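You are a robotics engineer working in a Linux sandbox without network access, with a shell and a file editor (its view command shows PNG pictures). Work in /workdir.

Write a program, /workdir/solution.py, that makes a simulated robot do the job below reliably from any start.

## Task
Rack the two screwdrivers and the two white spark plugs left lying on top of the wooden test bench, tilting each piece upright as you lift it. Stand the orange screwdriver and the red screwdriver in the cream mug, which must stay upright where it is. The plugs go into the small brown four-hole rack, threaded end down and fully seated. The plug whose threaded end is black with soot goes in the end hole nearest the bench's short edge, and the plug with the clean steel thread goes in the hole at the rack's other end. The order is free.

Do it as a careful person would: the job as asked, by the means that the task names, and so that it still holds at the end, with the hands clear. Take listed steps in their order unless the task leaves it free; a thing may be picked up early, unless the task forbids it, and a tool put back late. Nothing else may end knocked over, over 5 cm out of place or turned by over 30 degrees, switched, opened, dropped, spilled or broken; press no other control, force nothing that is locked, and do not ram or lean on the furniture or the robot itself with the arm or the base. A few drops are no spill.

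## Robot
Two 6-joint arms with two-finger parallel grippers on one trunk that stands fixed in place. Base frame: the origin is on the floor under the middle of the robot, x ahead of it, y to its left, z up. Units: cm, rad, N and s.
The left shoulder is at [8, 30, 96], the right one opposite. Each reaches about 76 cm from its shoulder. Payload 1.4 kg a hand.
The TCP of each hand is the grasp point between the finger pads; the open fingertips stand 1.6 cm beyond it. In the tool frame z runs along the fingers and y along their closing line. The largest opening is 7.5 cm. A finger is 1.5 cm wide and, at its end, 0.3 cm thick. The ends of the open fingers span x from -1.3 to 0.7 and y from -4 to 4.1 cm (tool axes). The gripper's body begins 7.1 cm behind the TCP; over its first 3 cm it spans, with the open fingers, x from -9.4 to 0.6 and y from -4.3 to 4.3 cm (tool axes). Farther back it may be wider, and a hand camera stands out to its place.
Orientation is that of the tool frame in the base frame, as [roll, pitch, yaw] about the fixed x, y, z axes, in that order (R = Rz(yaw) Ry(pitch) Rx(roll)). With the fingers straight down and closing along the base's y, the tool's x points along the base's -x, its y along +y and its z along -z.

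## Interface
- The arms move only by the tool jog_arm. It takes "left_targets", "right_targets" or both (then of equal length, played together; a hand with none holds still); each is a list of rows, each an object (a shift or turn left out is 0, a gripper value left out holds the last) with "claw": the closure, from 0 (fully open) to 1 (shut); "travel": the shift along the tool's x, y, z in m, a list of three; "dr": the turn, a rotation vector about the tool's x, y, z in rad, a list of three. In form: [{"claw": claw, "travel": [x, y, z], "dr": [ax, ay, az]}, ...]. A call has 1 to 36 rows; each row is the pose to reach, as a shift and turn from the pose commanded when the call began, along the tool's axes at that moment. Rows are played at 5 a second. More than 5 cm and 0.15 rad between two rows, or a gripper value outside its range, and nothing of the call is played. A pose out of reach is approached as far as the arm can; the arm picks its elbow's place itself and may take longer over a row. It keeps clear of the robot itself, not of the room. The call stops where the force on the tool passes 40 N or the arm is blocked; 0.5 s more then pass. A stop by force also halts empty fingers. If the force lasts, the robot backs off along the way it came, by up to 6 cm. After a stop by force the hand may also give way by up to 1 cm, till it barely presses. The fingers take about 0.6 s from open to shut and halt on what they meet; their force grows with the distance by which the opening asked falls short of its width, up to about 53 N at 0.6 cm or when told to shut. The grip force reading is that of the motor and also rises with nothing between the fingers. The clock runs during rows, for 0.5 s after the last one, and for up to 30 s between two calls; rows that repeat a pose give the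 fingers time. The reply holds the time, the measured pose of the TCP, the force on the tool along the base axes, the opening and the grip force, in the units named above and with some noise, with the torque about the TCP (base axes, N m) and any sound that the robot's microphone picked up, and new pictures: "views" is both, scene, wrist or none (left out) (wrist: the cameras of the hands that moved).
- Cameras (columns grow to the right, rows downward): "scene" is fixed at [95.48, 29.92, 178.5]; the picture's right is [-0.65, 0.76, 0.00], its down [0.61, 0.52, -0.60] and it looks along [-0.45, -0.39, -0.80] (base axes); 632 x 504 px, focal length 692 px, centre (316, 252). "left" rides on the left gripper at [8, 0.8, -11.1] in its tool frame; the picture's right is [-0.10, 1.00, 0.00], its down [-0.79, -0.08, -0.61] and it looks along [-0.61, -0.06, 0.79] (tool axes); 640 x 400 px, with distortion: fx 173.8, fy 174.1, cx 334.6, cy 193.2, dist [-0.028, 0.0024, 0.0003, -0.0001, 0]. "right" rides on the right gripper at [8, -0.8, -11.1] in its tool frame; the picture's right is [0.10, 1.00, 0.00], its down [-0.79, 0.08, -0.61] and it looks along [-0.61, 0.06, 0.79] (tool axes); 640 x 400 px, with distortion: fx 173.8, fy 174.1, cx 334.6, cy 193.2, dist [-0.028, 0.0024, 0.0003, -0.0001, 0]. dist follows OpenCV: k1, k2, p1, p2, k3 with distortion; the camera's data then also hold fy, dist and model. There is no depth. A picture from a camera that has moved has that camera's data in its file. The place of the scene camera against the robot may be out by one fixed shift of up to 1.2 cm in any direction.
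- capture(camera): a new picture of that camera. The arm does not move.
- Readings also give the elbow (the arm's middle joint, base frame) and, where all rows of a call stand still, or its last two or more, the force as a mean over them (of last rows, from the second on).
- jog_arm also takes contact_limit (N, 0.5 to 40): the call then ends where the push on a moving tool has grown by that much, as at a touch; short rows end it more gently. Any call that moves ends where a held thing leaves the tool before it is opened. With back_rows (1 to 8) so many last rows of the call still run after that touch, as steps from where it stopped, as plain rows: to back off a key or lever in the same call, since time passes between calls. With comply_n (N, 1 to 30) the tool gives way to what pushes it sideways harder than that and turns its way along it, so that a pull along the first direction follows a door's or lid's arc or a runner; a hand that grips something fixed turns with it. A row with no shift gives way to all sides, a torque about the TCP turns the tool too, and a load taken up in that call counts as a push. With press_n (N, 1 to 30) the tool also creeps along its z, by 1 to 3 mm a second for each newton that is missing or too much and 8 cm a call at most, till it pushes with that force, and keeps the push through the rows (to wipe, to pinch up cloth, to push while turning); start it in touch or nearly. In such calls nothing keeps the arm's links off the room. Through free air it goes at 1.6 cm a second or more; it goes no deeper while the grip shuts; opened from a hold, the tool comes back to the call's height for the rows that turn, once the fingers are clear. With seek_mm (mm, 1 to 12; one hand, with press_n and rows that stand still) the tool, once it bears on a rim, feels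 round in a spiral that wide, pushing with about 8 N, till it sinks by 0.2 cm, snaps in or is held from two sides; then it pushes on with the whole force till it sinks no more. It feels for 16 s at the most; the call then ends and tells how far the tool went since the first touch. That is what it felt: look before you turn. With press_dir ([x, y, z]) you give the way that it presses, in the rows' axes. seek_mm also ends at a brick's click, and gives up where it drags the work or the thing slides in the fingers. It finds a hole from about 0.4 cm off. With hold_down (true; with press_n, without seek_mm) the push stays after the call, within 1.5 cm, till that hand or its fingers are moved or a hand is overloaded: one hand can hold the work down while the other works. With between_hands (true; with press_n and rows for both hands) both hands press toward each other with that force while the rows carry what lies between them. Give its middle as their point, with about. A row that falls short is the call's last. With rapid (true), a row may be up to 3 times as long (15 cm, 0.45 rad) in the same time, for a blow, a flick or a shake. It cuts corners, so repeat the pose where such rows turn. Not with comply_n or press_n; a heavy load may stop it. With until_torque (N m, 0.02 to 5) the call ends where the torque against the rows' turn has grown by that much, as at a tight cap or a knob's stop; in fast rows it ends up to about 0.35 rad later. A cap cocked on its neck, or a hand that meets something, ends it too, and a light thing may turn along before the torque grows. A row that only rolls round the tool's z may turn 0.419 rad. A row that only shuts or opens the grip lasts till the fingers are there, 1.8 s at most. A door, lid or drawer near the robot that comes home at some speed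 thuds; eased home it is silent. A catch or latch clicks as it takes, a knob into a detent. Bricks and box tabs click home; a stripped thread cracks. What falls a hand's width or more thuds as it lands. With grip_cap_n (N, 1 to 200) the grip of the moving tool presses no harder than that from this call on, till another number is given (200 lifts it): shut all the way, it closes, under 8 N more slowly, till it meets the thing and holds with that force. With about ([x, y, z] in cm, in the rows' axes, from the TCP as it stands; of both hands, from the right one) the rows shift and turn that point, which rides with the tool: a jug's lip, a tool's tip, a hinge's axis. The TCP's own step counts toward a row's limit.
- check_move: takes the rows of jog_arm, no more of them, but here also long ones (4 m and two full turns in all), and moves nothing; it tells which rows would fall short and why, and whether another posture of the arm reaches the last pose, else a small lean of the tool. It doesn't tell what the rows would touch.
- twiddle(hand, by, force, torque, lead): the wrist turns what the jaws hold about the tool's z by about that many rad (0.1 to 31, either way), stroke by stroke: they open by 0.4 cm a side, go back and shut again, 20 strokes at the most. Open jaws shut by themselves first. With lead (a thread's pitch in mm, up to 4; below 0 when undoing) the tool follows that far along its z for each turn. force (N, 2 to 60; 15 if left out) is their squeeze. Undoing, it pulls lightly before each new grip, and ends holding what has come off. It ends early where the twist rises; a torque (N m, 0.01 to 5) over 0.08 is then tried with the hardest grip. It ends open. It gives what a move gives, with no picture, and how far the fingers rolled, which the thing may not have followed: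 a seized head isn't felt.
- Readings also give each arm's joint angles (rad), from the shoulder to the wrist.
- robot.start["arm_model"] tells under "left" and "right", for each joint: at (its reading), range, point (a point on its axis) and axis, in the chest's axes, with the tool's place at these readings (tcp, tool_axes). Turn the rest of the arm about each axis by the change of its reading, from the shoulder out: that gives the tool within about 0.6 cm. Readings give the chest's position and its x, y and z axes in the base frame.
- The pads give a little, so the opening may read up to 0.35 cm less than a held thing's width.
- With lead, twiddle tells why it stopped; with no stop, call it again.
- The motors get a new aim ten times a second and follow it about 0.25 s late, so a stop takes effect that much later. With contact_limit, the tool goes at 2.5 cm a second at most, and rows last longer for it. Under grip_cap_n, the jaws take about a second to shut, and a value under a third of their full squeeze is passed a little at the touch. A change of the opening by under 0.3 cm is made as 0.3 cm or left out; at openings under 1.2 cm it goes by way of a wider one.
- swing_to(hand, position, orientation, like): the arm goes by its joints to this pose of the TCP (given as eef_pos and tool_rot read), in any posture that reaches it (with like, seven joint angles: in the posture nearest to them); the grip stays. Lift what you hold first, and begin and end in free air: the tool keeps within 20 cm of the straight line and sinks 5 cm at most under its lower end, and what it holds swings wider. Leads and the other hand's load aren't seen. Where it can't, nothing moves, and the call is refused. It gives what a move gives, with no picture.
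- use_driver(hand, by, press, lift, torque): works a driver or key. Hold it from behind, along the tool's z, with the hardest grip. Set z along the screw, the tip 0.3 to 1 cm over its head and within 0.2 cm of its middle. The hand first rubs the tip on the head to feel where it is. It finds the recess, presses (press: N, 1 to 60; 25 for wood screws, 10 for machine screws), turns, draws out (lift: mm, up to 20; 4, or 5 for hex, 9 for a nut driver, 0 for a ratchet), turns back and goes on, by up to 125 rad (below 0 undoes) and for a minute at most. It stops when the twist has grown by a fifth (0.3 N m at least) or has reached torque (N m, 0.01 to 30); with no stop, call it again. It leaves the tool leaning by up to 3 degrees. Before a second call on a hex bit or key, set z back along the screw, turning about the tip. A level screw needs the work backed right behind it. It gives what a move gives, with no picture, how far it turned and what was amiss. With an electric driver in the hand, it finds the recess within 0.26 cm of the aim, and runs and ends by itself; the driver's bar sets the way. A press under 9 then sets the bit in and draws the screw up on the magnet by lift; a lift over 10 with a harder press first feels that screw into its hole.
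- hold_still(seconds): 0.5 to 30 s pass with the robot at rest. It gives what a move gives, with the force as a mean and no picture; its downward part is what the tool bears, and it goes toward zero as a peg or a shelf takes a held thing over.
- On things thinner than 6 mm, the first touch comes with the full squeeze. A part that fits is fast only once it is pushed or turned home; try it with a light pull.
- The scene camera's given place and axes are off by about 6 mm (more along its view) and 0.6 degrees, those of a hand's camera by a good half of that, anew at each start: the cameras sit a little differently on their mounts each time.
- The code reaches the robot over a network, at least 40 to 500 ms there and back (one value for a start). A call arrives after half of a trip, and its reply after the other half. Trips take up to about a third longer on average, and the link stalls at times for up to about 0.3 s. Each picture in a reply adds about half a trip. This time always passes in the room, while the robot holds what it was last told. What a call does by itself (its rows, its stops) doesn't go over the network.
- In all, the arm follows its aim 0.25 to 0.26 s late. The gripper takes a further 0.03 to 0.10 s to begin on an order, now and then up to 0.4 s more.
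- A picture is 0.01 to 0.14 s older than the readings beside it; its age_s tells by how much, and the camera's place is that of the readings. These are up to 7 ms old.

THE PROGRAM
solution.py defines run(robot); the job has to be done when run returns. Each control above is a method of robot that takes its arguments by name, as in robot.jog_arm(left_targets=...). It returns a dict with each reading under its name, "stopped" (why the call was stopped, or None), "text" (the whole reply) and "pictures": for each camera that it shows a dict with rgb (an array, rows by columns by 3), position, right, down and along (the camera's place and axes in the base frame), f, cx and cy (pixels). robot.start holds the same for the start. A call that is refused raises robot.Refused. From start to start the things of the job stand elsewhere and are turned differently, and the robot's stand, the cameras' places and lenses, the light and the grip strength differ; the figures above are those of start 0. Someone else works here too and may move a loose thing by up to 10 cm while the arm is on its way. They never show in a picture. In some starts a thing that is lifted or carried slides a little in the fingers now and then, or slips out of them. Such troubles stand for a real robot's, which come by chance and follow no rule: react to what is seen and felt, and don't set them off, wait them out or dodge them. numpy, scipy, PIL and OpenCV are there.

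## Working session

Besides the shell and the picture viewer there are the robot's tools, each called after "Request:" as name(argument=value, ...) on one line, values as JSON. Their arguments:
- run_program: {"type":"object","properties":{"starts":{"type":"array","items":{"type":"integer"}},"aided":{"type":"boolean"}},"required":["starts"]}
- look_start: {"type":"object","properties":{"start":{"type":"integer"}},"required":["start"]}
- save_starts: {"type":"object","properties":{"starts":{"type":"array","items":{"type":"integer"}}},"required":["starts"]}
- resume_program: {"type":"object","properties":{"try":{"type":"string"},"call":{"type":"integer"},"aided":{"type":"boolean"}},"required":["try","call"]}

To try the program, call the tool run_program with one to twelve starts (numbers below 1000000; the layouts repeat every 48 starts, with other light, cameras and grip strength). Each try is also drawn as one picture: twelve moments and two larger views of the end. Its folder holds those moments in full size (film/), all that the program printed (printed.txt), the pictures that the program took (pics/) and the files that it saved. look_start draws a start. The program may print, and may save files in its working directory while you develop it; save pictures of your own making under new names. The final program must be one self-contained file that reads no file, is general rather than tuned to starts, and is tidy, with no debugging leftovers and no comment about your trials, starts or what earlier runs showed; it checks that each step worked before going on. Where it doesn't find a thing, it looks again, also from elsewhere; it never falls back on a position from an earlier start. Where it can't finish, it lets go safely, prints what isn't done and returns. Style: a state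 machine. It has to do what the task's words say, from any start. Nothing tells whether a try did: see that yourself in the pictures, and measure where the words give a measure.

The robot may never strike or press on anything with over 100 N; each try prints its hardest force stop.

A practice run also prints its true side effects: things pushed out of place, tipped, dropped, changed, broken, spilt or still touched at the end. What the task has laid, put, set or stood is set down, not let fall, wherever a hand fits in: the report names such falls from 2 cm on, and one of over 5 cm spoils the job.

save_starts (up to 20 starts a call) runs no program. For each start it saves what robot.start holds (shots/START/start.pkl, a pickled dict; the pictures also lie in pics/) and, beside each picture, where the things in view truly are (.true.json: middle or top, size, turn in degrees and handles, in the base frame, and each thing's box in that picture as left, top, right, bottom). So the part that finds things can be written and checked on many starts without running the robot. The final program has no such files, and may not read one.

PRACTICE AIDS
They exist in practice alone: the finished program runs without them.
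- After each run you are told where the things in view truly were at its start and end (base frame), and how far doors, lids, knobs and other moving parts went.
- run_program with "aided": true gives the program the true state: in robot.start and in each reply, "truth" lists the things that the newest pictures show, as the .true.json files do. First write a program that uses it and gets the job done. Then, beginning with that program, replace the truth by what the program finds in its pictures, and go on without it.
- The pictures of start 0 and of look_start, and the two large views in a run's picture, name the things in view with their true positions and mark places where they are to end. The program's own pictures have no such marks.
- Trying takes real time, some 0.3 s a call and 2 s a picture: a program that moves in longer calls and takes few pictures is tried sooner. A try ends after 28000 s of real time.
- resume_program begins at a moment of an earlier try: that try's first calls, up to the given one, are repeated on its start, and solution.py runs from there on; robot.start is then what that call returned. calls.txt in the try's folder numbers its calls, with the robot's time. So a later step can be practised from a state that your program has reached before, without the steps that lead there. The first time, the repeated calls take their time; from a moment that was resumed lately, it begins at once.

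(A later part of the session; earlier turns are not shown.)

Request:
run_program(starts=[23,26,27,28,29,30,32,33], aided=true)

```text
start 23: the program ran to its end; ended at 305 s after 132 calls; force stops 0; side effects: none; picture: runs/015_start23/film.png
truly, at the start (base frame, cm): spare spark plug middle [57.0, -11.0, 87.0], turned 1.0 degrees; fourth plug rack hole top [64.5, 7.0, 87.2], turned 0.0 degrees; short screwdriver middle [49.6, -16.5, 87.3], turned 88.0 degrees; mug middle [80.3, -8.4, 90.7], turned 70.0 degrees; short screwdriver middle [57.2, -27.8, 87.3], turned -148.0 degrees; fouled spark plug middle [45.0, -9.1, 87.0], turned 0.0 degrees; first plug rack hole top [49.5, 7.0, 87.2], turned 0.0 degrees; plug tester blast button middle [51.0, 27.2, 91.2], slid to -0.0 (shut 0.0, open 0.5); plug tester power switch middle [59.0, 25.9, 90.0], turned to -0.0 degrees (shut 0.0, open 50.0); plug tester spark button middle [67.0, 27.2, 91.2], slid to -0.0 (shut 0.0, open 0.5); test bench spark plug drawer middle [70.0, -13.7, 73.8], slid to 0.0 (shut 0.0, open 35.9); test bench lamp drawer middle [70.0, -13.7, 63.3], slid to 0.0 (shut 0.0, open 35.9); hitch ball middle [72.0, 18.0, 91.4], turned 0.0 degrees
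truly, at the end (base frame, cm): spare spark plug middle [64.5, 7.1, 91.3], turned 106.0 degrees; fourth plug rack hole top [64.5, 7.0, 87.2], turned 0.0 degrees; short screwdriver middle [79.3, -8.3, 94.6], turned 74.0 degrees; mug middle [80.3, -8.4, 90.7], turned 71.0 degrees; short screwdriver middle [78.8, -11.1, 94.2], turned 157.0 degrees; fouled spark plug middle [49.8, 7.1, 91.3], turned 91.0 degrees; first plug rack hole top [49.5, 7.0, 87.2], turned 0.0 degrees; plug tester blast button middle [51.0, 27.2, 91.2], slid to -0.0 (shut 0.0, open 0.5); plug tester power switch middle [59.0, 25.9, 90.0], turned to -0.0 degrees (shut 0.0, open 50.0); plug tester spark button middle [67.0, 27.2, 91.2], slid to -0.0 (shut 0.0, open 0.5)
truly, parts that move: plug tester blast button slides from 0 (shut) to 5 (open) mm: -0 at the start, -0 to -0 on the way, -0 at the end; plug tester power switch turns from 0 (shut) to 50 (open) degrees: -0 at the start, -0 to -0 on the way, -0 at the end; plug tester spark button slides from 0 (shut) to 5 (open) mm: -0 at the start, -0 to -0 on the way, -0 at the end; test bench spark plug drawer slides from 0 (shut) to 359 (open) mm: 0 at the start, 0 to 0 on the way, 0 at the end; test bench lamp drawer slides from 0 (shut) to 359 (open) mm: 0 at the start, 0 to 0 on the way, 0 at the end; lamp tester power switch turns from 0 (shut) to 50 (open) degrees: -0 at the start, -0 to -0 on the way, -0 at the end; lamp tester circuit dial turns from 0 (shut) to 135 (open) degrees: 0 at the start, 0 to 0 on the way, 0 at the end
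All four pieces are in place.

start 26: the program ran to its end; ended at 332 s after 130 calls; force stops 0; side effects: none; picture: runs/015_start26/film.png
truly, at the start (base frame, cm): spare spark plug middle [57.0, -21.0, 87.0], turned 1.0 degrees; fourth plug rack hole top [64.5, -3.0, 87.2], turned 0.0 degrees; short screwdriver middle [49.6, -26.5, 87.3], turned 88.0 degrees; mug middle [81.5, -15.8, 90.7], turned 46.0 degrees; short screwdriver middle [56.6, -37.3, 87.3], turned -48.0 degrees; fouled spark plug middle [45.0, -19.1, 87.0], turned 0.0 degrees; first plug rack hole top [49.5, -3.0, 87.2], turned 0.0 degrees; plug tester blast button middle [51.0, 17.2, 91.2], slid to -0.0 (shut 0.0, open 0.5); plug tester power switch middle [59.0, 15.9, 90.0], turned to -0.0 degrees (shut 0.0, open 50.0); plug tester spark button middle [67.0, 17.2, 91.2], slid to -0.0 (shut 0.0, open 0.5); test bench spark plug drawer middle [70.0, -23.7, 73.8], slid to 0.0 (shut 0.0, open 35.9)
truly, at the end (base frame, cm): spare spark plug middle [64.5, -3.0, 91.3], turned 98.0 degrees; fourth plug rack hole top [64.5, -3.0, 87.2], turned 0.0 degrees; short screwdriver middle [81.5, -18.0, 94.4], turned 40.0 degrees; mug middle [81.5, -15.8, 90.7], turned 46.0 degrees; short screwdriver middle [79.1, -16.2, 94.5], turned 97.0 degrees; fouled spark plug middle [49.8, -2.9, 91.3], turned 90.0 degrees; first plug rack hole top [49.5, -3.0, 87.2], turned 0.0 degrees; plug tester blast button middle [51.0, 17.2, 91.2], slid to -0.0 (shut 0.0, open 0.5); plug tester power switch middle [59.0, 15.9, 90.0], turned to -0.0 degrees (shut 0.0, open 50.0)
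truly, parts that move: plug tester blast button slides from 0 (shut) to 5 (open) mm: -0 at the start, -0 to -0 on the way, -0 at the end; plug tester power switch turns from 0 (shut) to 50 (open) degrees: -0 at the start, -0 to -0 on the way, -0 at the end; plug tester spark button slides from 0 (shut) to 5 (open) mm: -0 at the start, -0 to -0 on the way, -0 at the end; test bench spark plug drawer slides from 0 (shut) to 359 (open) mm: 0 at the start, 0 to 0 on the way, 0 at the end; lamp tester power switch turns from 0 (shut) to 50 (open) degrees: -0 at the start, -0 to -0 on the way, -0 at the end; lamp tester circuit dial turns from 0 (shut) to 135 (open) degrees: 0 at the start, 0 to 0 on the way, 0 at the end
All four pieces are in place.

start 27: the program ran to its end; ended at 421 s after 181 calls; force stops 0; side effects: none; picture: runs/015_start27/film.png
truly, at the start (base frame, cm): spare spark plug middle [57.0, -6.0, 87.0], turned 1.0 degrees; fourth plug rack hole top [64.5, 12.0, 87.2], turned 0.0 degrees; short screwdriver middle [49.6, -11.5, 87.3], turned 88.0 degrees; mug middle [65.6, -3.6, 90.7], turned -112.0 degrees; short screwdriver middle [54.0, -26.1, 87.3], turned 96.0 degrees; fouled spark plug middle [45.0, -4.1, 87.0], turned 0.0 degrees; first plug rack hole top [49.5, 12.0, 87.2], turned 0.0 degrees; plug tester power switch middle [59.0, 30.9, 90.0], turned to -0.0 degrees (shut 0.0, open 50.0); plug tester spark button middle [67.0, 32.2, 91.2], slid to -0.0 (shut 0.0, open 0.5); hitch ball middle [72.0, 23.0, 91.4], turned 0.0 degrees; test bench lamp drawer middle [70.0, -8.7, 63.3], slid to 0.0 (shut 0.0, open 35.9)
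truly, at the end (base frame, cm): spare spark plug middle [64.6, 12.3, 91.3], turned 114.0 degrees; fourth plug rack hole top [64.5, 12.0, 87.2], turned 0.0 degrees; short screwdriver middle [67.7, -1.4, 94.2], turned 86.0 degrees; mug middle [65.6, -3.2, 90.7], turned -116.0 degrees; short screwdriver middle [65.3, -3.1, 94.8], turned 77.0 degrees; fouled spark plug middle [49.7, 12.2, 91.3], turned 95.0 degrees; first plug rack hole top [49.5, 12.0, 87.2], turned 0.0 degrees; plug tester blast button middle [51.0, 32.2, 91.2], slid to -0.0 (shut 0.0, open 0.5); plug tester power switch middle [59.0, 30.9, 90.0], turned to -0.0 degrees (shut 0.0, open 50.0); plug tester spark button middle [67.0, 32.2, 91.2], slid to -0.0 (shut 0.0, open 0.5)
truly, parts that move: plug tester power switch turns from 0 (shut) to 50 (open) degrees: -0 at the start, -0 to -0 on the way, -0 at the end; plug tester spark button slides from 0 (shut) to 5 (open) mm: -0 at the start, -0 to -0 on the way, -0 at the end; test bench lamp drawer slides from 0 (shut) to 359 (open) mm: 0 at the start, 0 to 0 on the way, 0 at the end; plug tester blast button slides from 0 (shut) to 5 (open) mm: -0 at the start, -0 to -0 on the way, -0 at the end; lamp tester power switch turns from 0 (shut) to 50 (open) degrees: -0 at the start, -0 to -0 on the way, -0 at the end; lamp tester circuit dial turns from 0 (shut) to 135 (open) degrees: 0 at the start, 0 to 0 on the way, 0 at the end
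All four pieces are in place.

start 28: the program ran to its end; ended at 466 s after 204 calls; force stops 0; side effects: none; picture: runs/015_start28/film.png
truly, at the start (base frame, cm): spare spark plug middle [62.0, -1.0, 87.0], turned 1.0 degrees; fourth plug rack hole top [69.5, 17.0, 87.2], turned 0.0 degrees; short screwdriver middle [54.6, -6.5, 87.3], turned 88.0 degrees; mug middle [75.4, 4.4, 90.7], turned -89.0 degrees; short screwdriver middle [65.0, -18.7, 87.3], turned -26.0 degrees; fouled spark plug middle [50.0, 0.9, 87.0], turned 0.0 degrees; first plug rack hole top [54.5, 17.0, 87.2], turned 0.0 degrees; plug tester blast button middle [56.0, 37.2, 91.2], slid to -0.0 (shut 0.0, open 0.5); plug tester power switch middle [64.0, 35.9, 90.0], turned to -0.0 degrees (shut 0.0, open 50.0); plug tester spark button middle [72.0, 37.2, 91.2], slid to -0.0 (shut 0.0, open 0.5); hitch ball middle [77.0, 28.0, 91.4], turned 0.0 degrees
truly, at the end (base frame, cm): spare spark plug middle [69.6, 17.1, 91.3], turned 53.0 degrees; fourth plug rack hole top [69.5, 17.0, 87.2], turned 0.0 degrees; short screwdriver middle [74.5, 5.3, 94.2], turned 86.0 degrees; mug middle [75.4, 4.4, 90.7], turned -89.0 degrees; short screwdriver middle [77.1, 7.3, 95.1], turned 74.0 degrees; fouled spark plug middle [54.5, 17.2, 91.3], turned 134.0 degrees; first plug rack hole top [54.5, 17.0, 87.2], turned 0.0 degrees; plug tester blast button middle [56.0, 37.2, 91.2], slid to -0.0 (shut 0.0, open 0.5); plug tester power switch middle [64.0, 35.9, 90.0], turned to -0.0 degrees (shut 0.0, open 50.0)
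truly, parts that move: plug tester blast button slides from 0 (shut) to 5 (open) mm: -0 at the start, -0 to -0 on the way, -0 at the end; plug tester power switch turns from 0 (shut) to 50 (open) degrees: -0 at the start, -0 to -0 on the way, -0 at the end; plug tester spark button slides from 0 (shut) to 5 (open) mm: -0 at the start, -0 to -0 on the way, -0 at the end; test bench spark plug drawer slides from 0 (shut) to 359 (open) mm: 0 at the start, 0 to 0 on the way, 0 at the end; test bench lamp drawer slides from 0 (shut) to 359 (open) mm: 0 at the start, 0 to 0 on the way, 0 at the end; lamp tester power switch turns from 0 (shut) to 50 (open) degrees: -0 at the start, -0 to -0 on the way, -0 at the end; lamp tester circuit dial turns from 0 (shut) to 135 (open) degrees: 0 at the start, 0 to 0 on the way, 0 at the end
All four pieces are in place.

start 29: the program ran to its end; ended at 417 s after 182 calls; force stops 0; side effects: none; picture: runs/015_start29/film.png
truly, at the start (base frame, cm): spare spark plug middle [57.0, -11.0, 87.0], turned 1.0 degrees; fourth plug rack hole top [64.5, 7.0, 87.2], turned 0.0 degrees; short screwdriver middle [49.6, -16.5, 87.3], turned 88.0 degrees; mug middle [79.6, -14.2, 90.7], turned -100.0 degrees; short screwdriver middle [52.5, -25.0, 87.3], turned 90.0 degrees; fouled spark plug middle [45.0, -9.1, 87.0], turned 0.0 degrees; first plug rack hole top [49.5, 7.0, 87.2], turned 0.0 degrees; plug tester power switch middle [59.0, 25.9, 90.0], turned to -0.0 degrees (shut 0.0, open 50.0); plug tester spark button middle [67.0, 27.2, 91.2], slid to -0.0 (shut 0.0, open 0.5); hitch ball middle [72.0, 18.0, 91.4], turned 0.0 degrees
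truly, at the end (base frame, cm): spare spark plug middle [64.3, 7.1, 91.3], turned 112.0 degrees; fourth plug rack hole top [64.5, 7.0, 87.2], turned 0.0 degrees; short screwdriver middle [78.6, -10.9, 94.5], turned 103.0 degrees; mug middle [79.2, -14.4, 90.7], turned -89.0 degrees; short screwdriver middle [78.7, -13.8, 94.2], turned 112.0 degrees; fouled spark plug middle [49.7, 7.2, 91.3], turned 90.0 degrees; first plug rack hole top [49.5, 7.0, 87.2], turned 0.0 degrees; plug tester blast button middle [51.0, 27.2, 91.2], slid to -0.0 (shut 0.0, open 0.5); plug tester power switch middle [59.0, 25.9, 90.0], turned to -0.0 degrees (shut 0.0, open 50.0); plug tester spark button middle [67.0, 27.2, 91.2], slid to -0.0 (shut 0.0, open 0.5)
truly, parts that move: plug tester power switch turns from 0 (shut) to 50 (open) degrees: -0 at the start, -0 to -0 on the way, -0 at the end; plug tester spark button slides from 0 (shut) to 5 (open) mm: -0 at the start, -0 to -0 on the way, -0 at the end; plug tester blast button slides from 0 (shut) to 5 (open) mm: -0 at the start, -0 to -0 on the way, -0 at the end; test bench spark plug drawer slides from 0 (shut) to 359 (open) mm: 0 at the start, 0 to 0 on the way, 0 at the end; test bench lamp drawer slides from 0 (shut) to 359 (open) mm: 0 at the start, 0 to 0 on the way, 0 at the end; lamp tester power switch turns from 0 (shut) to 50 (open) degrees: -0 at the start, -0 to -0 on the way, -0 at the end; lamp tester circuit dial turns from 0 (shut) to 135 (open) degrees: 0 at the start, 0 to 0 on the way, 0 at the end
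All four pieces are in place.

start 30: the program ran to its end; ended at 535 s after 207 calls; force stops 0; side effects: none; picture: runs/015_start30/film.png
truly, at the start (base frame, cm): spare spark plug middle [62.0, -1.0, 87.0], turned 1.0 degrees; fourth plug rack hole top [69.5, 17.0, 87.2], turned 0.0 degrees; short screwdriver middle [54.6, -6.5, 87.3], turned 88.0 degrees; mug middle [74.7, 4.4, 90.7], turned -143.0 degrees; short screwdriver middle [59.3, -20.4, 87.3], turned 124.0 degrees; fouled spark plug middle [50.0, 0.9, 87.0], turned 0.0 degrees; first plug rack hole top [54.5, 17.0, 87.2], turned 0.0 degrees; plug tester blast button middle [56.0, 37.2, 91.2], slid to -0.0 (shut 0.0, open 0.5); plug tester power switch middle [64.0, 35.9, 90.0], turned to -0.0 degrees (shut 0.0, open 50.0); plug tester spark button middle [72.0, 37.2, 91.2], slid to -0.0 (shut 0.0, open 0.5); hitch ball middle [77.0, 28.0, 91.4], turned 0.0 degrees
truly, at the end (base frame, cm): spare spark plug middle [69.6, 17.0, 91.3], turned 54.0 degrees; fourth plug rack hole top [69.5, 17.0, 87.2], turned 0.0 degrees; short screwdriver middle [76.0, 4.2, 94.2], turned 109.0 degrees; mug middle [74.7, 4.4, 90.7], turned -143.0 degrees; short screwdriver middle [77.4, 6.7, 94.4], turned 52.0 degrees; fouled spark plug middle [54.6, 17.3, 91.3], turned 125.0 degrees; first plug rack hole top [54.5, 17.0, 87.2], turned 0.0 degrees; plug tester blast button middle [56.0, 37.2, 91.2], slid to -0.0 (shut 0.0, open 0.5); plug tester power switch middle [64.0, 35.9, 90.0], turned to -0.0 degrees (shut 0.0, open 50.0)
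truly, parts that move: plug tester blast button slides from 0 (shut) to 5 (open) mm: -0 at the start, -0 to -0 on the way, -0 at the end; plug tester power switch turns from 0 (shut) to 50 (open) degrees: -0 at the start, -0 to -0 on the way, -0 at the end; plug tester spark button slides from 0 (shut) to 5 (open) mm: -0 at the start, -0 to -0 on the way, -0 at the end; test bench spark plug drawer slides from 0 (shut) to 359 (open) mm: 0 at the start, 0 to 0 on the way, 0 at the end; test bench lamp drawer slides from 0 (shut) to 359 (open) mm: 0 at the start, 0 to 0 on the way, 0 at the end; lamp tester circuit dial turns from 0 (shut) to 135 (open) degrees: 0 at the start, 0 to 0 on the way, 0 at the end; lamp tester power switch turns from 0 (shut) to 50 (open) degrees: -0 at the start, -0 to -0 on the way, -0 at the end
All four pieces are in place.

start 32: the program ran to its end; ended at 1028 s after 457 calls; force stops 0; side effects: none; picture: runs/015_start32/film.png
truly, at the start (base frame, cm): spare spark plug middle [57.0, -21.0, 87.0], turned 1.0 degrees; fourth plug rack hole top [64.5, -3.0, 87.2], turned 0.0 degrees; short screwdriver middle [49.6, -26.5, 87.3], turned 88.0 degrees; mug middle [80.3, -24.8, 90.7], turned -175.0 degrees; short screwdriver middle [55.3, -38.3, 87.3], turned 95.0 degrees; fouled spark plug middle [45.0, -19.1, 87.0], turned 0.0 degrees; first plug rack hole top [49.5, -3.0, 87.2], turned 0.0 degrees; plug tester blast button middle [51.0, 17.2, 91.2], slid to -0.0 (shut 0.0, open 0.5); plug tester power switch middle [59.0, 15.9, 90.0], turned to -0.0 degrees (shut 0.0, open 50.0); plug tester spark button middle [67.0, 17.2, 91.2], slid to -0.0 (shut 0.0, open 0.5)
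truly, at the end (base frame, cm): spare spark plug middle [64.5, -2.7, 91.3], turned 105.0 degrees; fourth plug rack hole top [64.5, -3.0, 87.2], turned 0.0 degrees; short screwdriver middle [80.3, -23.9, 94.3], turned 44.0 degrees; mug middle [79.7, -24.4, 90.7], turned 176.0 degrees; short screwdriver middle [81.7, -26.3, 94.5], turned 119.0 degrees; fouled spark plug middle [49.5, -2.9, 91.3], turned 90.0 degrees; first plug rack hole top [49.5, -3.0, 87.2], turned 0.0 degrees; plug tester blast button middle [51.0, 17.2, 91.2], slid to -0.0 (shut 0.0, open 0.5); plug tester power switch middle [59.0, 15.9, 90.0], turned to -0.0 degrees (shut 0.0, open 50.0)
truly, parts that move: plug tester blast button slides from 0 (shut) to 5 (open) mm: -0 at the start, -0 to -0 on the way, -0 at the end; plug tester power switch turns from 0 (shut) to 50 (open) degrees: -0 at the start, -0 to -0 on the way, -0 at the end; plug tester spark button slides from 0 (shut) to 5 (open) mm: -0 at the start, -0 to -0 on the way, -0 at the end; lamp tester power switch turns from 0 (shut) to 50 (open) degrees: -0 at the start, -0 to -0 on the way, -0 at the end; lamp tester circuit dial turns from 0 (shut) to 135 (open) degrees: 0 at the start, 0 to 0 on the way, 0 at the end; test bench spark plug drawer slides from 0 (shut) to 359 (open) mm: 0 at the start, 0 to 0 on the way, 0 at the end; test bench lamp drawer slides from 0 (shut) to 359 (open) mm: 0 at the start, 0 to 0 on the way, 0 at the end
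the red screwdriver stopped 0.9 cm short
the red screwdriver stopped 0.9 cm short
the red screwdriver stopped 0.8 cm short
the red screwdriver stopped 1.0 cm short
the red screwdriver stopped 0.9 cm short
the red screwdriver stopped 0.8 cm short
the red screwdriver stopped 0.7 cm short
the red screwdriver stopped 0.7 cm short
the red screwdriver stopped 0.8 cm short
All four pieces are in place.

start 33: the program ran to its end; ended at 617 s after 255 calls; force stops 0; side effects: none; picture: runs/015_start33/film.png
truly, at the start (base frame, cm): spare spark plug middle [57.0, -1.0, 87.0], turned 1.0 degrees; fourth plug rack hole top [64.5, 17.0, 87.2], turned 0.0 degrees; short screwdriver middle [49.6, -6.5, 87.3], turned 88.0 degrees; mug middle [72.0, 4.8, 90.7], turned 102.0 degrees; short screwdriver middle [53.7, -17.4, 87.3], turned 49.0 degrees; fouled spark plug middle [45.0, 0.9, 87.0], turned 0.0 degrees; first plug rack hole top [49.5, 17.0, 87.2], turned 0.0 degrees; plug tester blast button middle [51.0, 37.2, 91.2], slid to -0.0 (shut 0.0, open 0.5); plug tester power switch middle [59.0, 35.9, 90.0], turned to -0.0 degrees (shut 0.0, open 50.0); plug tester spark button middle [67.0, 37.2, 91.2], slid to -0.0 (shut 0.0, open 0.5); hitch ball middle [72.0, 28.0, 91.4], turned 0.0 degrees; test bench spark plug drawer middle [70.0, -3.7, 73.8], slid to 0.0 (shut 0.0, open 35.9)
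truly, at the end (base frame, cm): spare spark plug middle [64.6, 17.1, 91.3], turned 174.0 degrees; fourth plug rack hole top [64.5, 17.0, 87.2], turned 0.0 degrees; short screwdriver middle [71.5, 2.1, 94.2], turned 148.0 degrees; mug middle [72.0, 4.7, 90.7], turned 102.0 degrees; short screwdriver middle [72.8, 4.8, 94.5], turned -120.0 degrees; fouled spark plug middle [49.5, 17.1, 91.4], turned 110.0 degrees; first plug rack hole top [49.5, 17.0, 87.2], turned 0.0 degrees; plug tester blast button middle [51.0, 37.2, 91.2], slid to -0.0 (shut 0.0, open 0.5); plug tester power switch middle [59.0, 35.9, 90.0], turned to -0.0 degrees (shut 0.0, open 50.0); plug tester spark button middle [67.0, 37.2, 91.2], slid to -0.0 (shut 0.0, open 0.5)
truly, parts that move: plug tester blast button slides from 0 (shut) to 5 (open) mm: -0 at the start, -0 to -0 on the way, -0 at the end; plug tester power switch turns from 0 (shut) to 50 (open) degrees: -0 at the start, -0 to -0 on the way, -0 at the end; plug tester spark button slides from 0 (shut) to 5 (open) mm: -0 at the start, -0 to -0 on the way, -0 at the end; test bench spark plug drawer slides from 0 (shut) to 359 (open) mm: 0 at the start, 0 to 0 on the way, 0 at the end; lamp tester circuit dial turns from 0 (shut) to 135 (open) degrees: 0 at the start, 0 to 0 on the way, 0 at the end; lamp tester power switch turns from 0 (shut) to 50 (open) degrees: -0 at the start, -0 to -0 on the way, -0 at the end
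carry was interrupted: stopped in row 7 (right hand): the held thing left the tool; the commanded pose is now the measured one
the clean plug has shifted in the fingers
All four pieces are in place.
```

```bash
cd /workdir; ls; ls dev dev/src; wc -l dev/src/*; ls -d runs/* 2>/dev/null | tail -30
```

```text
dev
pics
runs
shots
solution.py
start0
dev:
__pycache__
an.py
an1.py
an2.py
an3.py
build.py
cam.py
cams.pkl
col.py
disc.pkl
ds.py
ds2.py
e1.py
e2.py
ed.py
elbow.pkl
fing.pkl
fing.py
fing2.py
fing3.py
fingm.pkl
geo.py
held.pkl
jerr.pkl
kin.py
log.py
lying.pkl
m1.png
m2.png
m3.png
meas.pkl
mont.py
o1.txt
o2.txt
o_0.txt
o_1.txt
o_2.txt
o_3.txt
reg.py
replay.py
shim_dev.py
shim_exp.py
shim_ins.py
sol.py
src
src_v1
src_v2
src_v3
t1.py
t3.py
t_bench.py
t_cal.py
t_cal2.py
t_col.py
t_disc.py
t_elbow.py
t_find.py
t_held.py
t_held2.py
t_held3.py
t_ins.py
t_ins2.py
t_lead.py
t_lead2.py
t_lying.py
t_match.py
t_one.py
t_plan.py
t_plugs.py
t_rematch.py
t_replay.py
t_stand.py
t_swing.py
t_two.py
t_white.py
t_wide.py
track.py
w1.pkl
w2.pkl

dev/src:
1_geometry.py
2_calibration.py
3_find.py
4_plan.py
5_arm.py
6_bench.py
7_job.py
  183 dev/src/1_geometry.py
  354 dev/src/2_calibration.py
  314 dev/src/3_find.py
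  370 dev/src/4_plan.py
   98 dev/src/5_arm.py
  208 dev/src/6_bench.py
  414 dev/src/7_job.py
 1941 total
runs/010_start31
runs/010_start5
runs/010_start8
runs/011_start11
runs/011_start12
runs/011_start13
runs/011_start14
runs/011_start15
runs/011_start16
runs/011_start17
runs/011_start18
runs/012_start13
runs/012_start15
runs/013_start13
runs/013_start15
runs/013_start20
runs/013_start21
runs/013_start22
runs/013_start23
runs/013_start24
runs/013_start25
runs/014_start23
runs/015_start23
runs/015_start26
runs/015_start27
runs/015_start28
runs/015_start29
runs/015_start30
runs/015_start32
runs/015_start33
```

```bash
cd /workdir/dev; cat src/7_job*
```

```text
# ----------------------------------------------------------------------------------------------
# The state machine
# ----------------------------------------------------------------------------------------------

class State(Enum):
    CLEAR = "clear"
    SURVEY = "survey"
    LOOK = "look"
    SEARCH = "search"
    CHOOSE = "choose"
    APPROACH = "approach"
    GRIP = "grip"
    CARRY = "carry"
    ALIGN = "align"
    LOWER = "lower"
    RELEASE = "release"
    RECOVER = "recover"
    FINISH = "finish"


# Postures high above the bench from which a hand camera overlooks it.
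TOUR = np.array([[0.05, 0.1, 1.3, 1.35, 1.57, 0.0], [0.1, 0.45, 0.85, 1.35, 1.57, 1.5],
                 [0.0, 0.45, 0.85, 1.35, 1.57, -1.5], [0.1, 0.3, 1.3, 0.6, 1.57, 0.0], [0.0, 0.3, 1.1, 1.2, 1.2, 0.5]])
SWIVEL, SHOULDER_UP = np.eye(6)[0], -np.eye(6)[1]
TOURS = {"right": TOUR + 0.35 * SWIVEL, "left": TOUR + 0.55 * SWIVEL}
MOST_STEPS, MOST_TRIES, MOST_SURVEYS, MOST_SEARCHES, MOST_STOPS = 400, 12, 3, 4, 6


def camera_mount(start, side):
    """A hand camera's stated pose in the tool frame."""
    turn = Rotation.from_euler("xyz", start[side + "_tool_rot"]).as_matrix()
    return np.linalg.inv(pose_of(turn, np.array(start[side + "_eef_pos"]))) @ Camera(side, start["pictures"][side]).pose


def held_pose(tool, pose):
    """A piece's pose in the tool frame once the fingers have centred it."""
    inside = np.linalg.inv(tool) @ pose
    return frame(inside[:3, 3] * [1, 0, 1], inside[:3, 2] * [1, 0, 1], UP)


class Job:
    """Each state is a method that acts, checks the outcome and returns the next state."""

    def __init__(self, robot):
        self.robot, self.bench = robot, Bench()
        self.arms = {side: Arm(robot, side) for side in SIDES}
        self.arm = self.arms["right"]
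        self.calibration, self.wood = None, {}
        self.piece = self.grasp = self.hold = self.setdown = self.origin = None
        self.surveys = self.searches = self.dead_ends = self.misses = self.stops = 0
        self.gripped_width = 0.0

    def run(self):
        state = State.CLEAR
        for _ in range(MOST_STEPS):
            if state is State.FINISH or self.stops > MOST_STOPS:
                break
            note("STATE", state.value, self.piece and self.piece.name, self.arm.side)  # dev
            try:
                state = getattr(self, state.value)()
                self.stops = 0
            except (Stopped, self.robot.Refused) as trouble:
                print(f"{state.value} was interrupted: {trouble}")
                self.stops += 1
                state = State.RECOVER if self.bench.rack is not None else State.CLEAR
        self.finish()

    # Helpers

    def planner(self):
        return Planner(self.calibration, self.bench.room(), self.bench.rim)

    def tool(self):
        return self.calibration.chain(self.arm.side, self.arm.q)[0]

    def joints(self, tool):
        return self.calibration.joints(self.arm.side, tool)

    def holding(self):
        least, most = self.piece.kind.widths
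        return least < self.arm.width < most

    def view(self, camera, readings):
        """A picture, placed and with both arms in the way, given their readings at the time."""
        pose = (self.calibration.scene_pose() if camera.name == "scene"
                else self.calibration.camera_pose(camera.name, readings[camera.name])[0])
        view = View(camera.at(pose), self.wood[camera.name])
        for side, q in readings.items():
            tool, points, _ = self.calibration.chain(side, q)
            fingers = finger_spheres(self.arms[side].width)
            fingers[:, 3] = np.maximum(fingers[:, 3], 0.3 - 0.2 * fingers[:, 2]) + 0.1
            view = view.behind(np.r_[arm_spheres(tool, points), moved_spheres(tool, fingers)])
        return view

    def readings(self):
        return {side: arm.q for side, arm in self.arms.items()}

    def observe(self, *pieces):
        """Look with the scene camera and the working hand's; follow the holders, the load and these pieces."""
        cameras = sorted(self.arm.pictures("both"), key=lambda camera: camera.name != "scene")
        for camera in cameras[1:]:
            matched = self.calibration.see_bench(camera, self.arm.q, self.bench.cover())
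            note("bench", matched, self.calibration.map.last, np.degrees(self.calibration.innovation[:3]), self.calibration.innovation[3:])  # dev
        views = [self.view(camera, self.readings()) for camera in cameras]
        if self.bench.held and self.holding():
            self.follow_held(views)
        self.bench.update(views, pieces)
        snapshot(self, views)  # dev

    def follow_held(self, views):
        """See whether the piece has slid in the fingers."""
        piece, tool = self.piece, self.tool()
        pivot = dot(PAD - self.hold[:3, 3], self.hold[:3, 2])
        pose = fit_held(piece.shape, self.bench.hiding(views, piece.name), tool @ self.hold, pivot)
        note("held", (np.linalg.inv(tool @ self.hold) @ pose)[:3, 3], apart(piece, pose, tool @ self.hold))  # dev
        if apart(piece, pose, tool @ self.hold) > piece.kind.slack:
            self.hold = np.linalg.inv(tool) @ pose
        piece.pose = tool @ self.hold

    def travel(self, goal):
        """Move the working arm to a posture by a clear route."""
        load = self.piece.spheres(self.hold) if self.bench.held else None
        opening = self.arm.width if self.bench.held else self.arm.opening
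        self.arm.follow(self.planner().route(self.arm.side, self.arm.q, goal, opening, load)[1:])

    def glide(self, tool, pace, free=True):
        """Move the working hand straight to a pose nearby; returns the readings that it should give."""
        start = self.tool()
        count = int(np.ceil(length(tool[:3, 3] - start[:3, 3]) / 2.5))
        shares = np.linspace(0, 1, count + 1)[1:, None]
        path = self.joints(pose_of(turn_of(shares * rotvec_of(tool[:3, :3] @ start[:3, :3].T)) @ start[:3, :3],
                                   start[:3, 3] + shares * (tool[:3, 3] - start[:3, 3])))
        self.arm.follow(path, pace, free)
        return path[-1]

    def park(self):
        if length(self.arm.q - PARKED) > 0.1:
            self.travel(PARKED)
            self.arm.swing(PARKED)

    def withdraw(self):
        """Open the hand and take it straight off whatever is between its fingers."""
        self.arm.set_opening(max(self.arm.opening, self.piece.kind.openings[0]))
        self.bench.held, self.arm.weight = None, 0.0
        self.arm.follow(self.planner().way_out(self.arm.side, self.arm.q, self.arm.opening), 1.5)

    def seating(self):
        """Whether a plug is on its way into its hole."""
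        return self.setdown.final and self.piece.hole is not None

    def shortfall(self):
        """How far the held piece is above where it is to be let go."""
        return (self.tool() @ self.hold)[2, 3] - self.setdown.pose[2, 3]

    def descend(self):
        """Come down in stages, each correcting the last; a plug caught on its shoulder is worked around."""
        stages = [share * self.setdown.back for share in (0.7, 0.35, 0.0, 0.0)]
        stages += list(0.3 * level(2.4 * np.arange(5 if self.seating() else 1)))
        correction = np.zeros(3)
        for stage in stages:
            goal = shifted(self.setdown.pose, stage)
            self.glide(shifted(goal, correction) @ np.linalg.inv(self.hold), 0.7, free=False)
            error = (goal - self.tool() @ self.hold)[:3, 3]
            note("sunk", stage, -error)  # dev
            if error[2] < -1.8 or self.shortfall() < 0.15:
                return
            correction = np.clip(correction + 0.8 * error, [-1.0, -1.0, -0.6], [1.0, 1.0, 0.3])

    # States

    def clear(self):
        """Lift the hands and take them out of the scene camera's view."""
        self.surveys += 1
        if self.surveys > MOST_SURVEYS:
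            return State.FINISH
        if self.surveys == 1:
            rows = [{"travel": [0.01 * step, 0.0, -0.03 * step]} for step in range(1, 5)]
            self.robot.jog_arm(left_targets=rows, right_targets=rows)
        for arm in self.arms.values():
            arm.swing(PARKED)
        return State.SURVEY

    def survey(self):
        """Calibrate both arms on a tour over the bench and find everything; a repeat looks from elsewhere."""
        shots = [(self.arm.pictures("scene")[0], self.readings())]
        self.calibration = Calibration(shots[0][0], {side: camera_mount(self.robot.start, side) for side in SIDES})
        matches = []
        for side, arm in self.arms.items():
            taken, tour = [], TOURS[side] + 0.1 * (self.surveys - 1) * SWIVEL
            for posture in tour:
                arm.follow([posture])
                taken.append((arm.pictures("wrist")[0], self.readings()))
            arm.follow([tour[0], PARKED])
            self.calibration.see_fingers([camera for camera, _ in taken])
            matches.append(sum(self.calibration.see_bench(camera, readings[side]) for camera, readings in taken))
            self.wood[side] = wood_colour([camera.at(self.calibration.camera_pose(side, readings[side])[0])
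                                           for camera, readings in taken])
            shots += taken
        note("matches", matches)  # dev
        if min(matches) < 2:
            return State.CLEAR
        self.calibration.freeze_scene()
        self.wood["scene"] = wood_colour([shots[0][0]])
        views = [self.view(*shot) for shot in shots[:1] + shots[2:4] + shots[7:9]]
        self.bench.find_rack(views)
        if self.bench.rack is None:
            return State.CLEAR
        self.bench.update(views, self.bench.pieces)
        snapshot(self, views)  # dev
        return State.LOOK

    def look(self):
        """With the hands out of the way, see where everything is and what is done."""
        self.park()
        views = [self.view(self.arm.pictures("scene")[0], self.readings())]
        self.bench.update(views, self.bench.pieces)
        snapshot(self, views)  # dev
        if all(piece.placed for piece in self.bench.pieces):
            return State.FINISH
        missing = self.bench.rim is None or any(piece.pose is None for piece in self.bench.pieces)
        return State.SEARCH if missing and self.searches < MOST_SEARCHES else State.CHOOSE

    def search(self):
        """Look for what is missing with a hand camera, from several places."""
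        self.arm = self.arms[SIDES[self.searches % 2]]
        self.searches += 1
        for posture in TOURS[self.arm.side]:
            self.travel(posture)
            self.observe(*self.bench.pieces)
            if self.bench.rim is not None and all(piece.pose is not None for piece in self.bench.pieces):
                break
        return State.LOOK

    def choose(self):
        """Pick the next piece: screwdrivers first and the near plug last, unless that is awkward."""
        planner, options = self.planner(), []
        for piece, delay in zip(self.bench.pieces, (0, 0, 15, 30)):
            wanted = piece.pose is not None and not piece.placed and piece.tries < MOST_TRIES
            if wanted and (piece.hole is not None or self.bench.rim is not None) and all(
                    cost > delay for cost, _, _ in options):
                grasp = planner.grasp(piece)
                if grasp:
                    options.append((grasp.cost + delay, piece, grasp))
        if not options:
            self.dead_ends += 1
            return State.SEARCH if self.dead_ends % 2 else self.make_room(planner)
        _, self.piece, self.grasp = min(options, key=lambda option: option[0])
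        note("grasp", self.piece.name, self.grasp.side, self.grasp.cost, self.grasp.on_piece[:3, 2], self.grasp.on_piece[:3, 3], self.grasp.opening)  # dev
        self.piece.tries += 1
        if self.grasp.side != self.arm.side:
            self.park()
            self.arm = self.arms[self.grasp.side]
        return State.APPROACH

    def make_room(self, planner):
        """Where one screwdriver bars the other's way into the mug, have it stood anew."""
        done, left = sorted(self.bench.pieces[:2], key=lambda piece: not piece.placed)
        if not done.placed or left.placed or left.pose is None or max(done.tries, left.tries) >= MOST_TRIES:
            return State.FINISH
        if planner.final_grips(left) or not planner.grasp(done):
            return State.FINISH
        done.placed, done.in_the_way = False, True
        done.tries += 3
        return State.CHOOSE

    def hover(self):
        pose = self.piece.pose
        return shifted(pose @ self.grasp.on_piece, -HOVER * pose[:3, :3] @ self.grasp.inward)

    def approach(self):
        """Bring the open hand over the piece, looking twice in case it has been moved."""
        planned = self.piece.pose
        self.arm.set_opening(self.grasp.opening)
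        for height in (0.1, 0.0):
            goal = self.joints(self.hover()) + height * SHOULDER_UP
            self.travel(goal) if height else self.arm.follow([goal], 2.0)
            self.observe(self.piece)
            if self.piece.pose is None:
                return State.LOOK
            if self.piece.placed or apart(self.piece, planned, self.piece.pose) > 1.0:
                return State.CHOOSE
        return State.GRIP

    def grip(self):
        """Come down on the piece, shut the fingers and lift it."""
        piece, hover = self.piece, self.hover()
        if length(hover[:3, 3] - self.tool()[:3, 3]) > 0.3:
            self.glide(hover, 1.5)
        tool = piece.pose @ self.grasp.on_piece
        self.arm.settle(self.glide(tool, 1.0), PAD, 0.18)
        self.arm.set_opening(0.0)
        note("width", self.arm.width)  # dev
        if self.holding():
            self.bench.held, self.hold, self.arm.weight = piece, held_pose(self.tool(), piece.pose), piece.kind.weight
            lift = piece.pose[:3, :3] @ self.grasp.lift
            self.origin = Setdown(0.0, self.tool() @ self.hold, lift, self.grasp.opening, False)
            self.misses, self.gripped_width, piece.in_the_way = 0, self.arm.width, False
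            self.glide(shifted(tool, lift), 1.5)
            self.observe()
        if not self.holding():
            print(f"missed the {piece.name}")
            return State.RECOVER
        return State.CARRY

    def above_setdown(self):
        return shifted(self.setdown.pose, self.setdown.back) @ np.linalg.inv(self.hold)

    def carry(self):
        """Take the piece to above its place, or to where it can be gripped anew."""
        piece, side, planner = self.piece, self.arm.side, self.planner()
        on_piece = np.linalg.inv(self.hold)
        self.setdown = planner.final_setdown(piece, side, on_piece)
        if self.setdown.cost > 25 or self.misses > 2:
            relay = planner.relay_setdown(piece, side, on_piece, planner.relays(piece, planner.final_grips(piece)))
            if np.isfinite(relay.cost):
                self.setdown = relay
        if not np.isfinite(self.setdown.cost) or self.misses > 4:
            self.setdown = self.origin
        note("setdown", self.setdown.final, self.setdown.cost, self.setdown.pose[:3, 3], self.setdown.pose[:3, 2])  # dev
        self.travel(self.joints(self.above_setdown()) + 0.05 * SHOULDER_UP)
        return State.ALIGN

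    def target(self):
        """The point that the place of letting go is tied to."""
        if not self.setdown.final:
            return np.zeros(3)
        return self.bench.rim if self.piece.hole is None else carry(self.bench.rack, HOLES)[self.piece.hole]

    def align(self):
        """Bring the piece's tip right over its place, by sight."""
        piece, planned = self.piece, self.hold
        tolerance = 0.2 if self.seating() else 0.5
        for _ in range(5):
            before = self.target()
            self.observe()
            if not self.holding():
                print(f"the {piece.name} has slipped out")
                return State.RECOVER
            if self.setdown.final and abs(self.arm.width - self.gripped_width) > 0.14:
                print(f"the {piece.name} has shifted in the fingers")
                self.misses, self.gripped_width = max(self.misses, 3), self.arm.width
                return State.CARRY
            shift = self.target() - before
            if apart(piece, planned, self.hold) > 1.5 or length(shift) > 1.0:
                return State.CARRY
            self.setdown.pose = shifted(self.setdown.pose, shift)
            off = piece.pose[:3, 3] - self.setdown.pose[:3, 3] - self.setdown.back
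            note("off", off)  # dev
            if length(off[:2]) < tolerance and abs(off[2]) < 0.6:
                break
            self.arm.settle(self.glide(self.above_setdown(), 1.5), self.hold[:3, 3], tolerance)
        return State.LOWER

    def lower(self):
        """Lower the piece into its place, and check that it got all the way down."""
        piece = self.piece
        self.descend()
        if not self.holding():
            return State.RECOVER
        piece.pose, short = self.tool() @ self.hold, self.shortfall()
        note("short", piece.pose[:3, 3] - self.setdown.pose[:3, 3])  # dev
        if short < (0.3 if self.seating() else 0.7) or not self.setdown.final or self.misses > 5:
            return State.RELEASE
        print(f"the {piece.name} stopped {short:.1f} cm short")
        self.misses += 1
        self.glide(self.above_setdown(), 1.5)
        return State.ALIGN if self.misses < 3 else State.CARRY

    def release(self):
        """Let go, back off and see how the piece has come to rest."""
        piece = self.piece
        self.arm.set_opening(*np.linspace(self.arm.width + 0.3, self.setdown.opening, 4))
        piece.placed = self.setdown.final
        if is_lying(piece.pose):
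            middle = carry(piece.pose, piece.kind.middle * UP[None])[0]
            piece.pose = lying(piece.kind, middle, heading(-piece.pose[:3, 2]))
        self.withdraw()
        self.observe(piece)
        return State.LOOK

    def recover(self):
        """After a miss, a slip or a stop: go on with the piece if it is still held, or start afresh."""
        if self.stops > 1:
            self.arm.swing(folded(self.arm.q, 0.8) + 0.12 * SHOULDER_UP)
        if self.bench.held and self.holding():
            self.misses += 1
            self.arm.follow([self.arm.q + 0.05 * SHOULDER_UP], 1.5)
            return State.CARRY if self.misses < 9 else State.FINISH
        if self.bench.held:
            self.piece.pose = None
        if self.piece:
            self.withdraw()
        return State.LOOK

    def finish(self):
        """Put back what is still in the hand, take the hand away and tell what is not done."""
        try:
            if self.bench.held:
                self.setdown = self.origin
                self.travel(self.joints(self.above_setdown()))
                self.glide(self.setdown.pose @ np.linalg.inv(self.hold), 0.7, free=False)
                self.withdraw()
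            if self.bench.rack is not None:
                self.park()
        except (Stopped, self.robot.Refused) as trouble:
            print(f"finish was interrupted: {trouble}")
            self.robot.jog_arm(**{self.arm.side + "_targets": [{"claw": 0.0}] * 3})
        undone = [piece.name for piece in self.bench.pieces if not piece.placed]
        print("Not done: " + ", ".join(undone) if undone else "All four pieces are in place.")


def run(robot):
    Job(robot).run()
```

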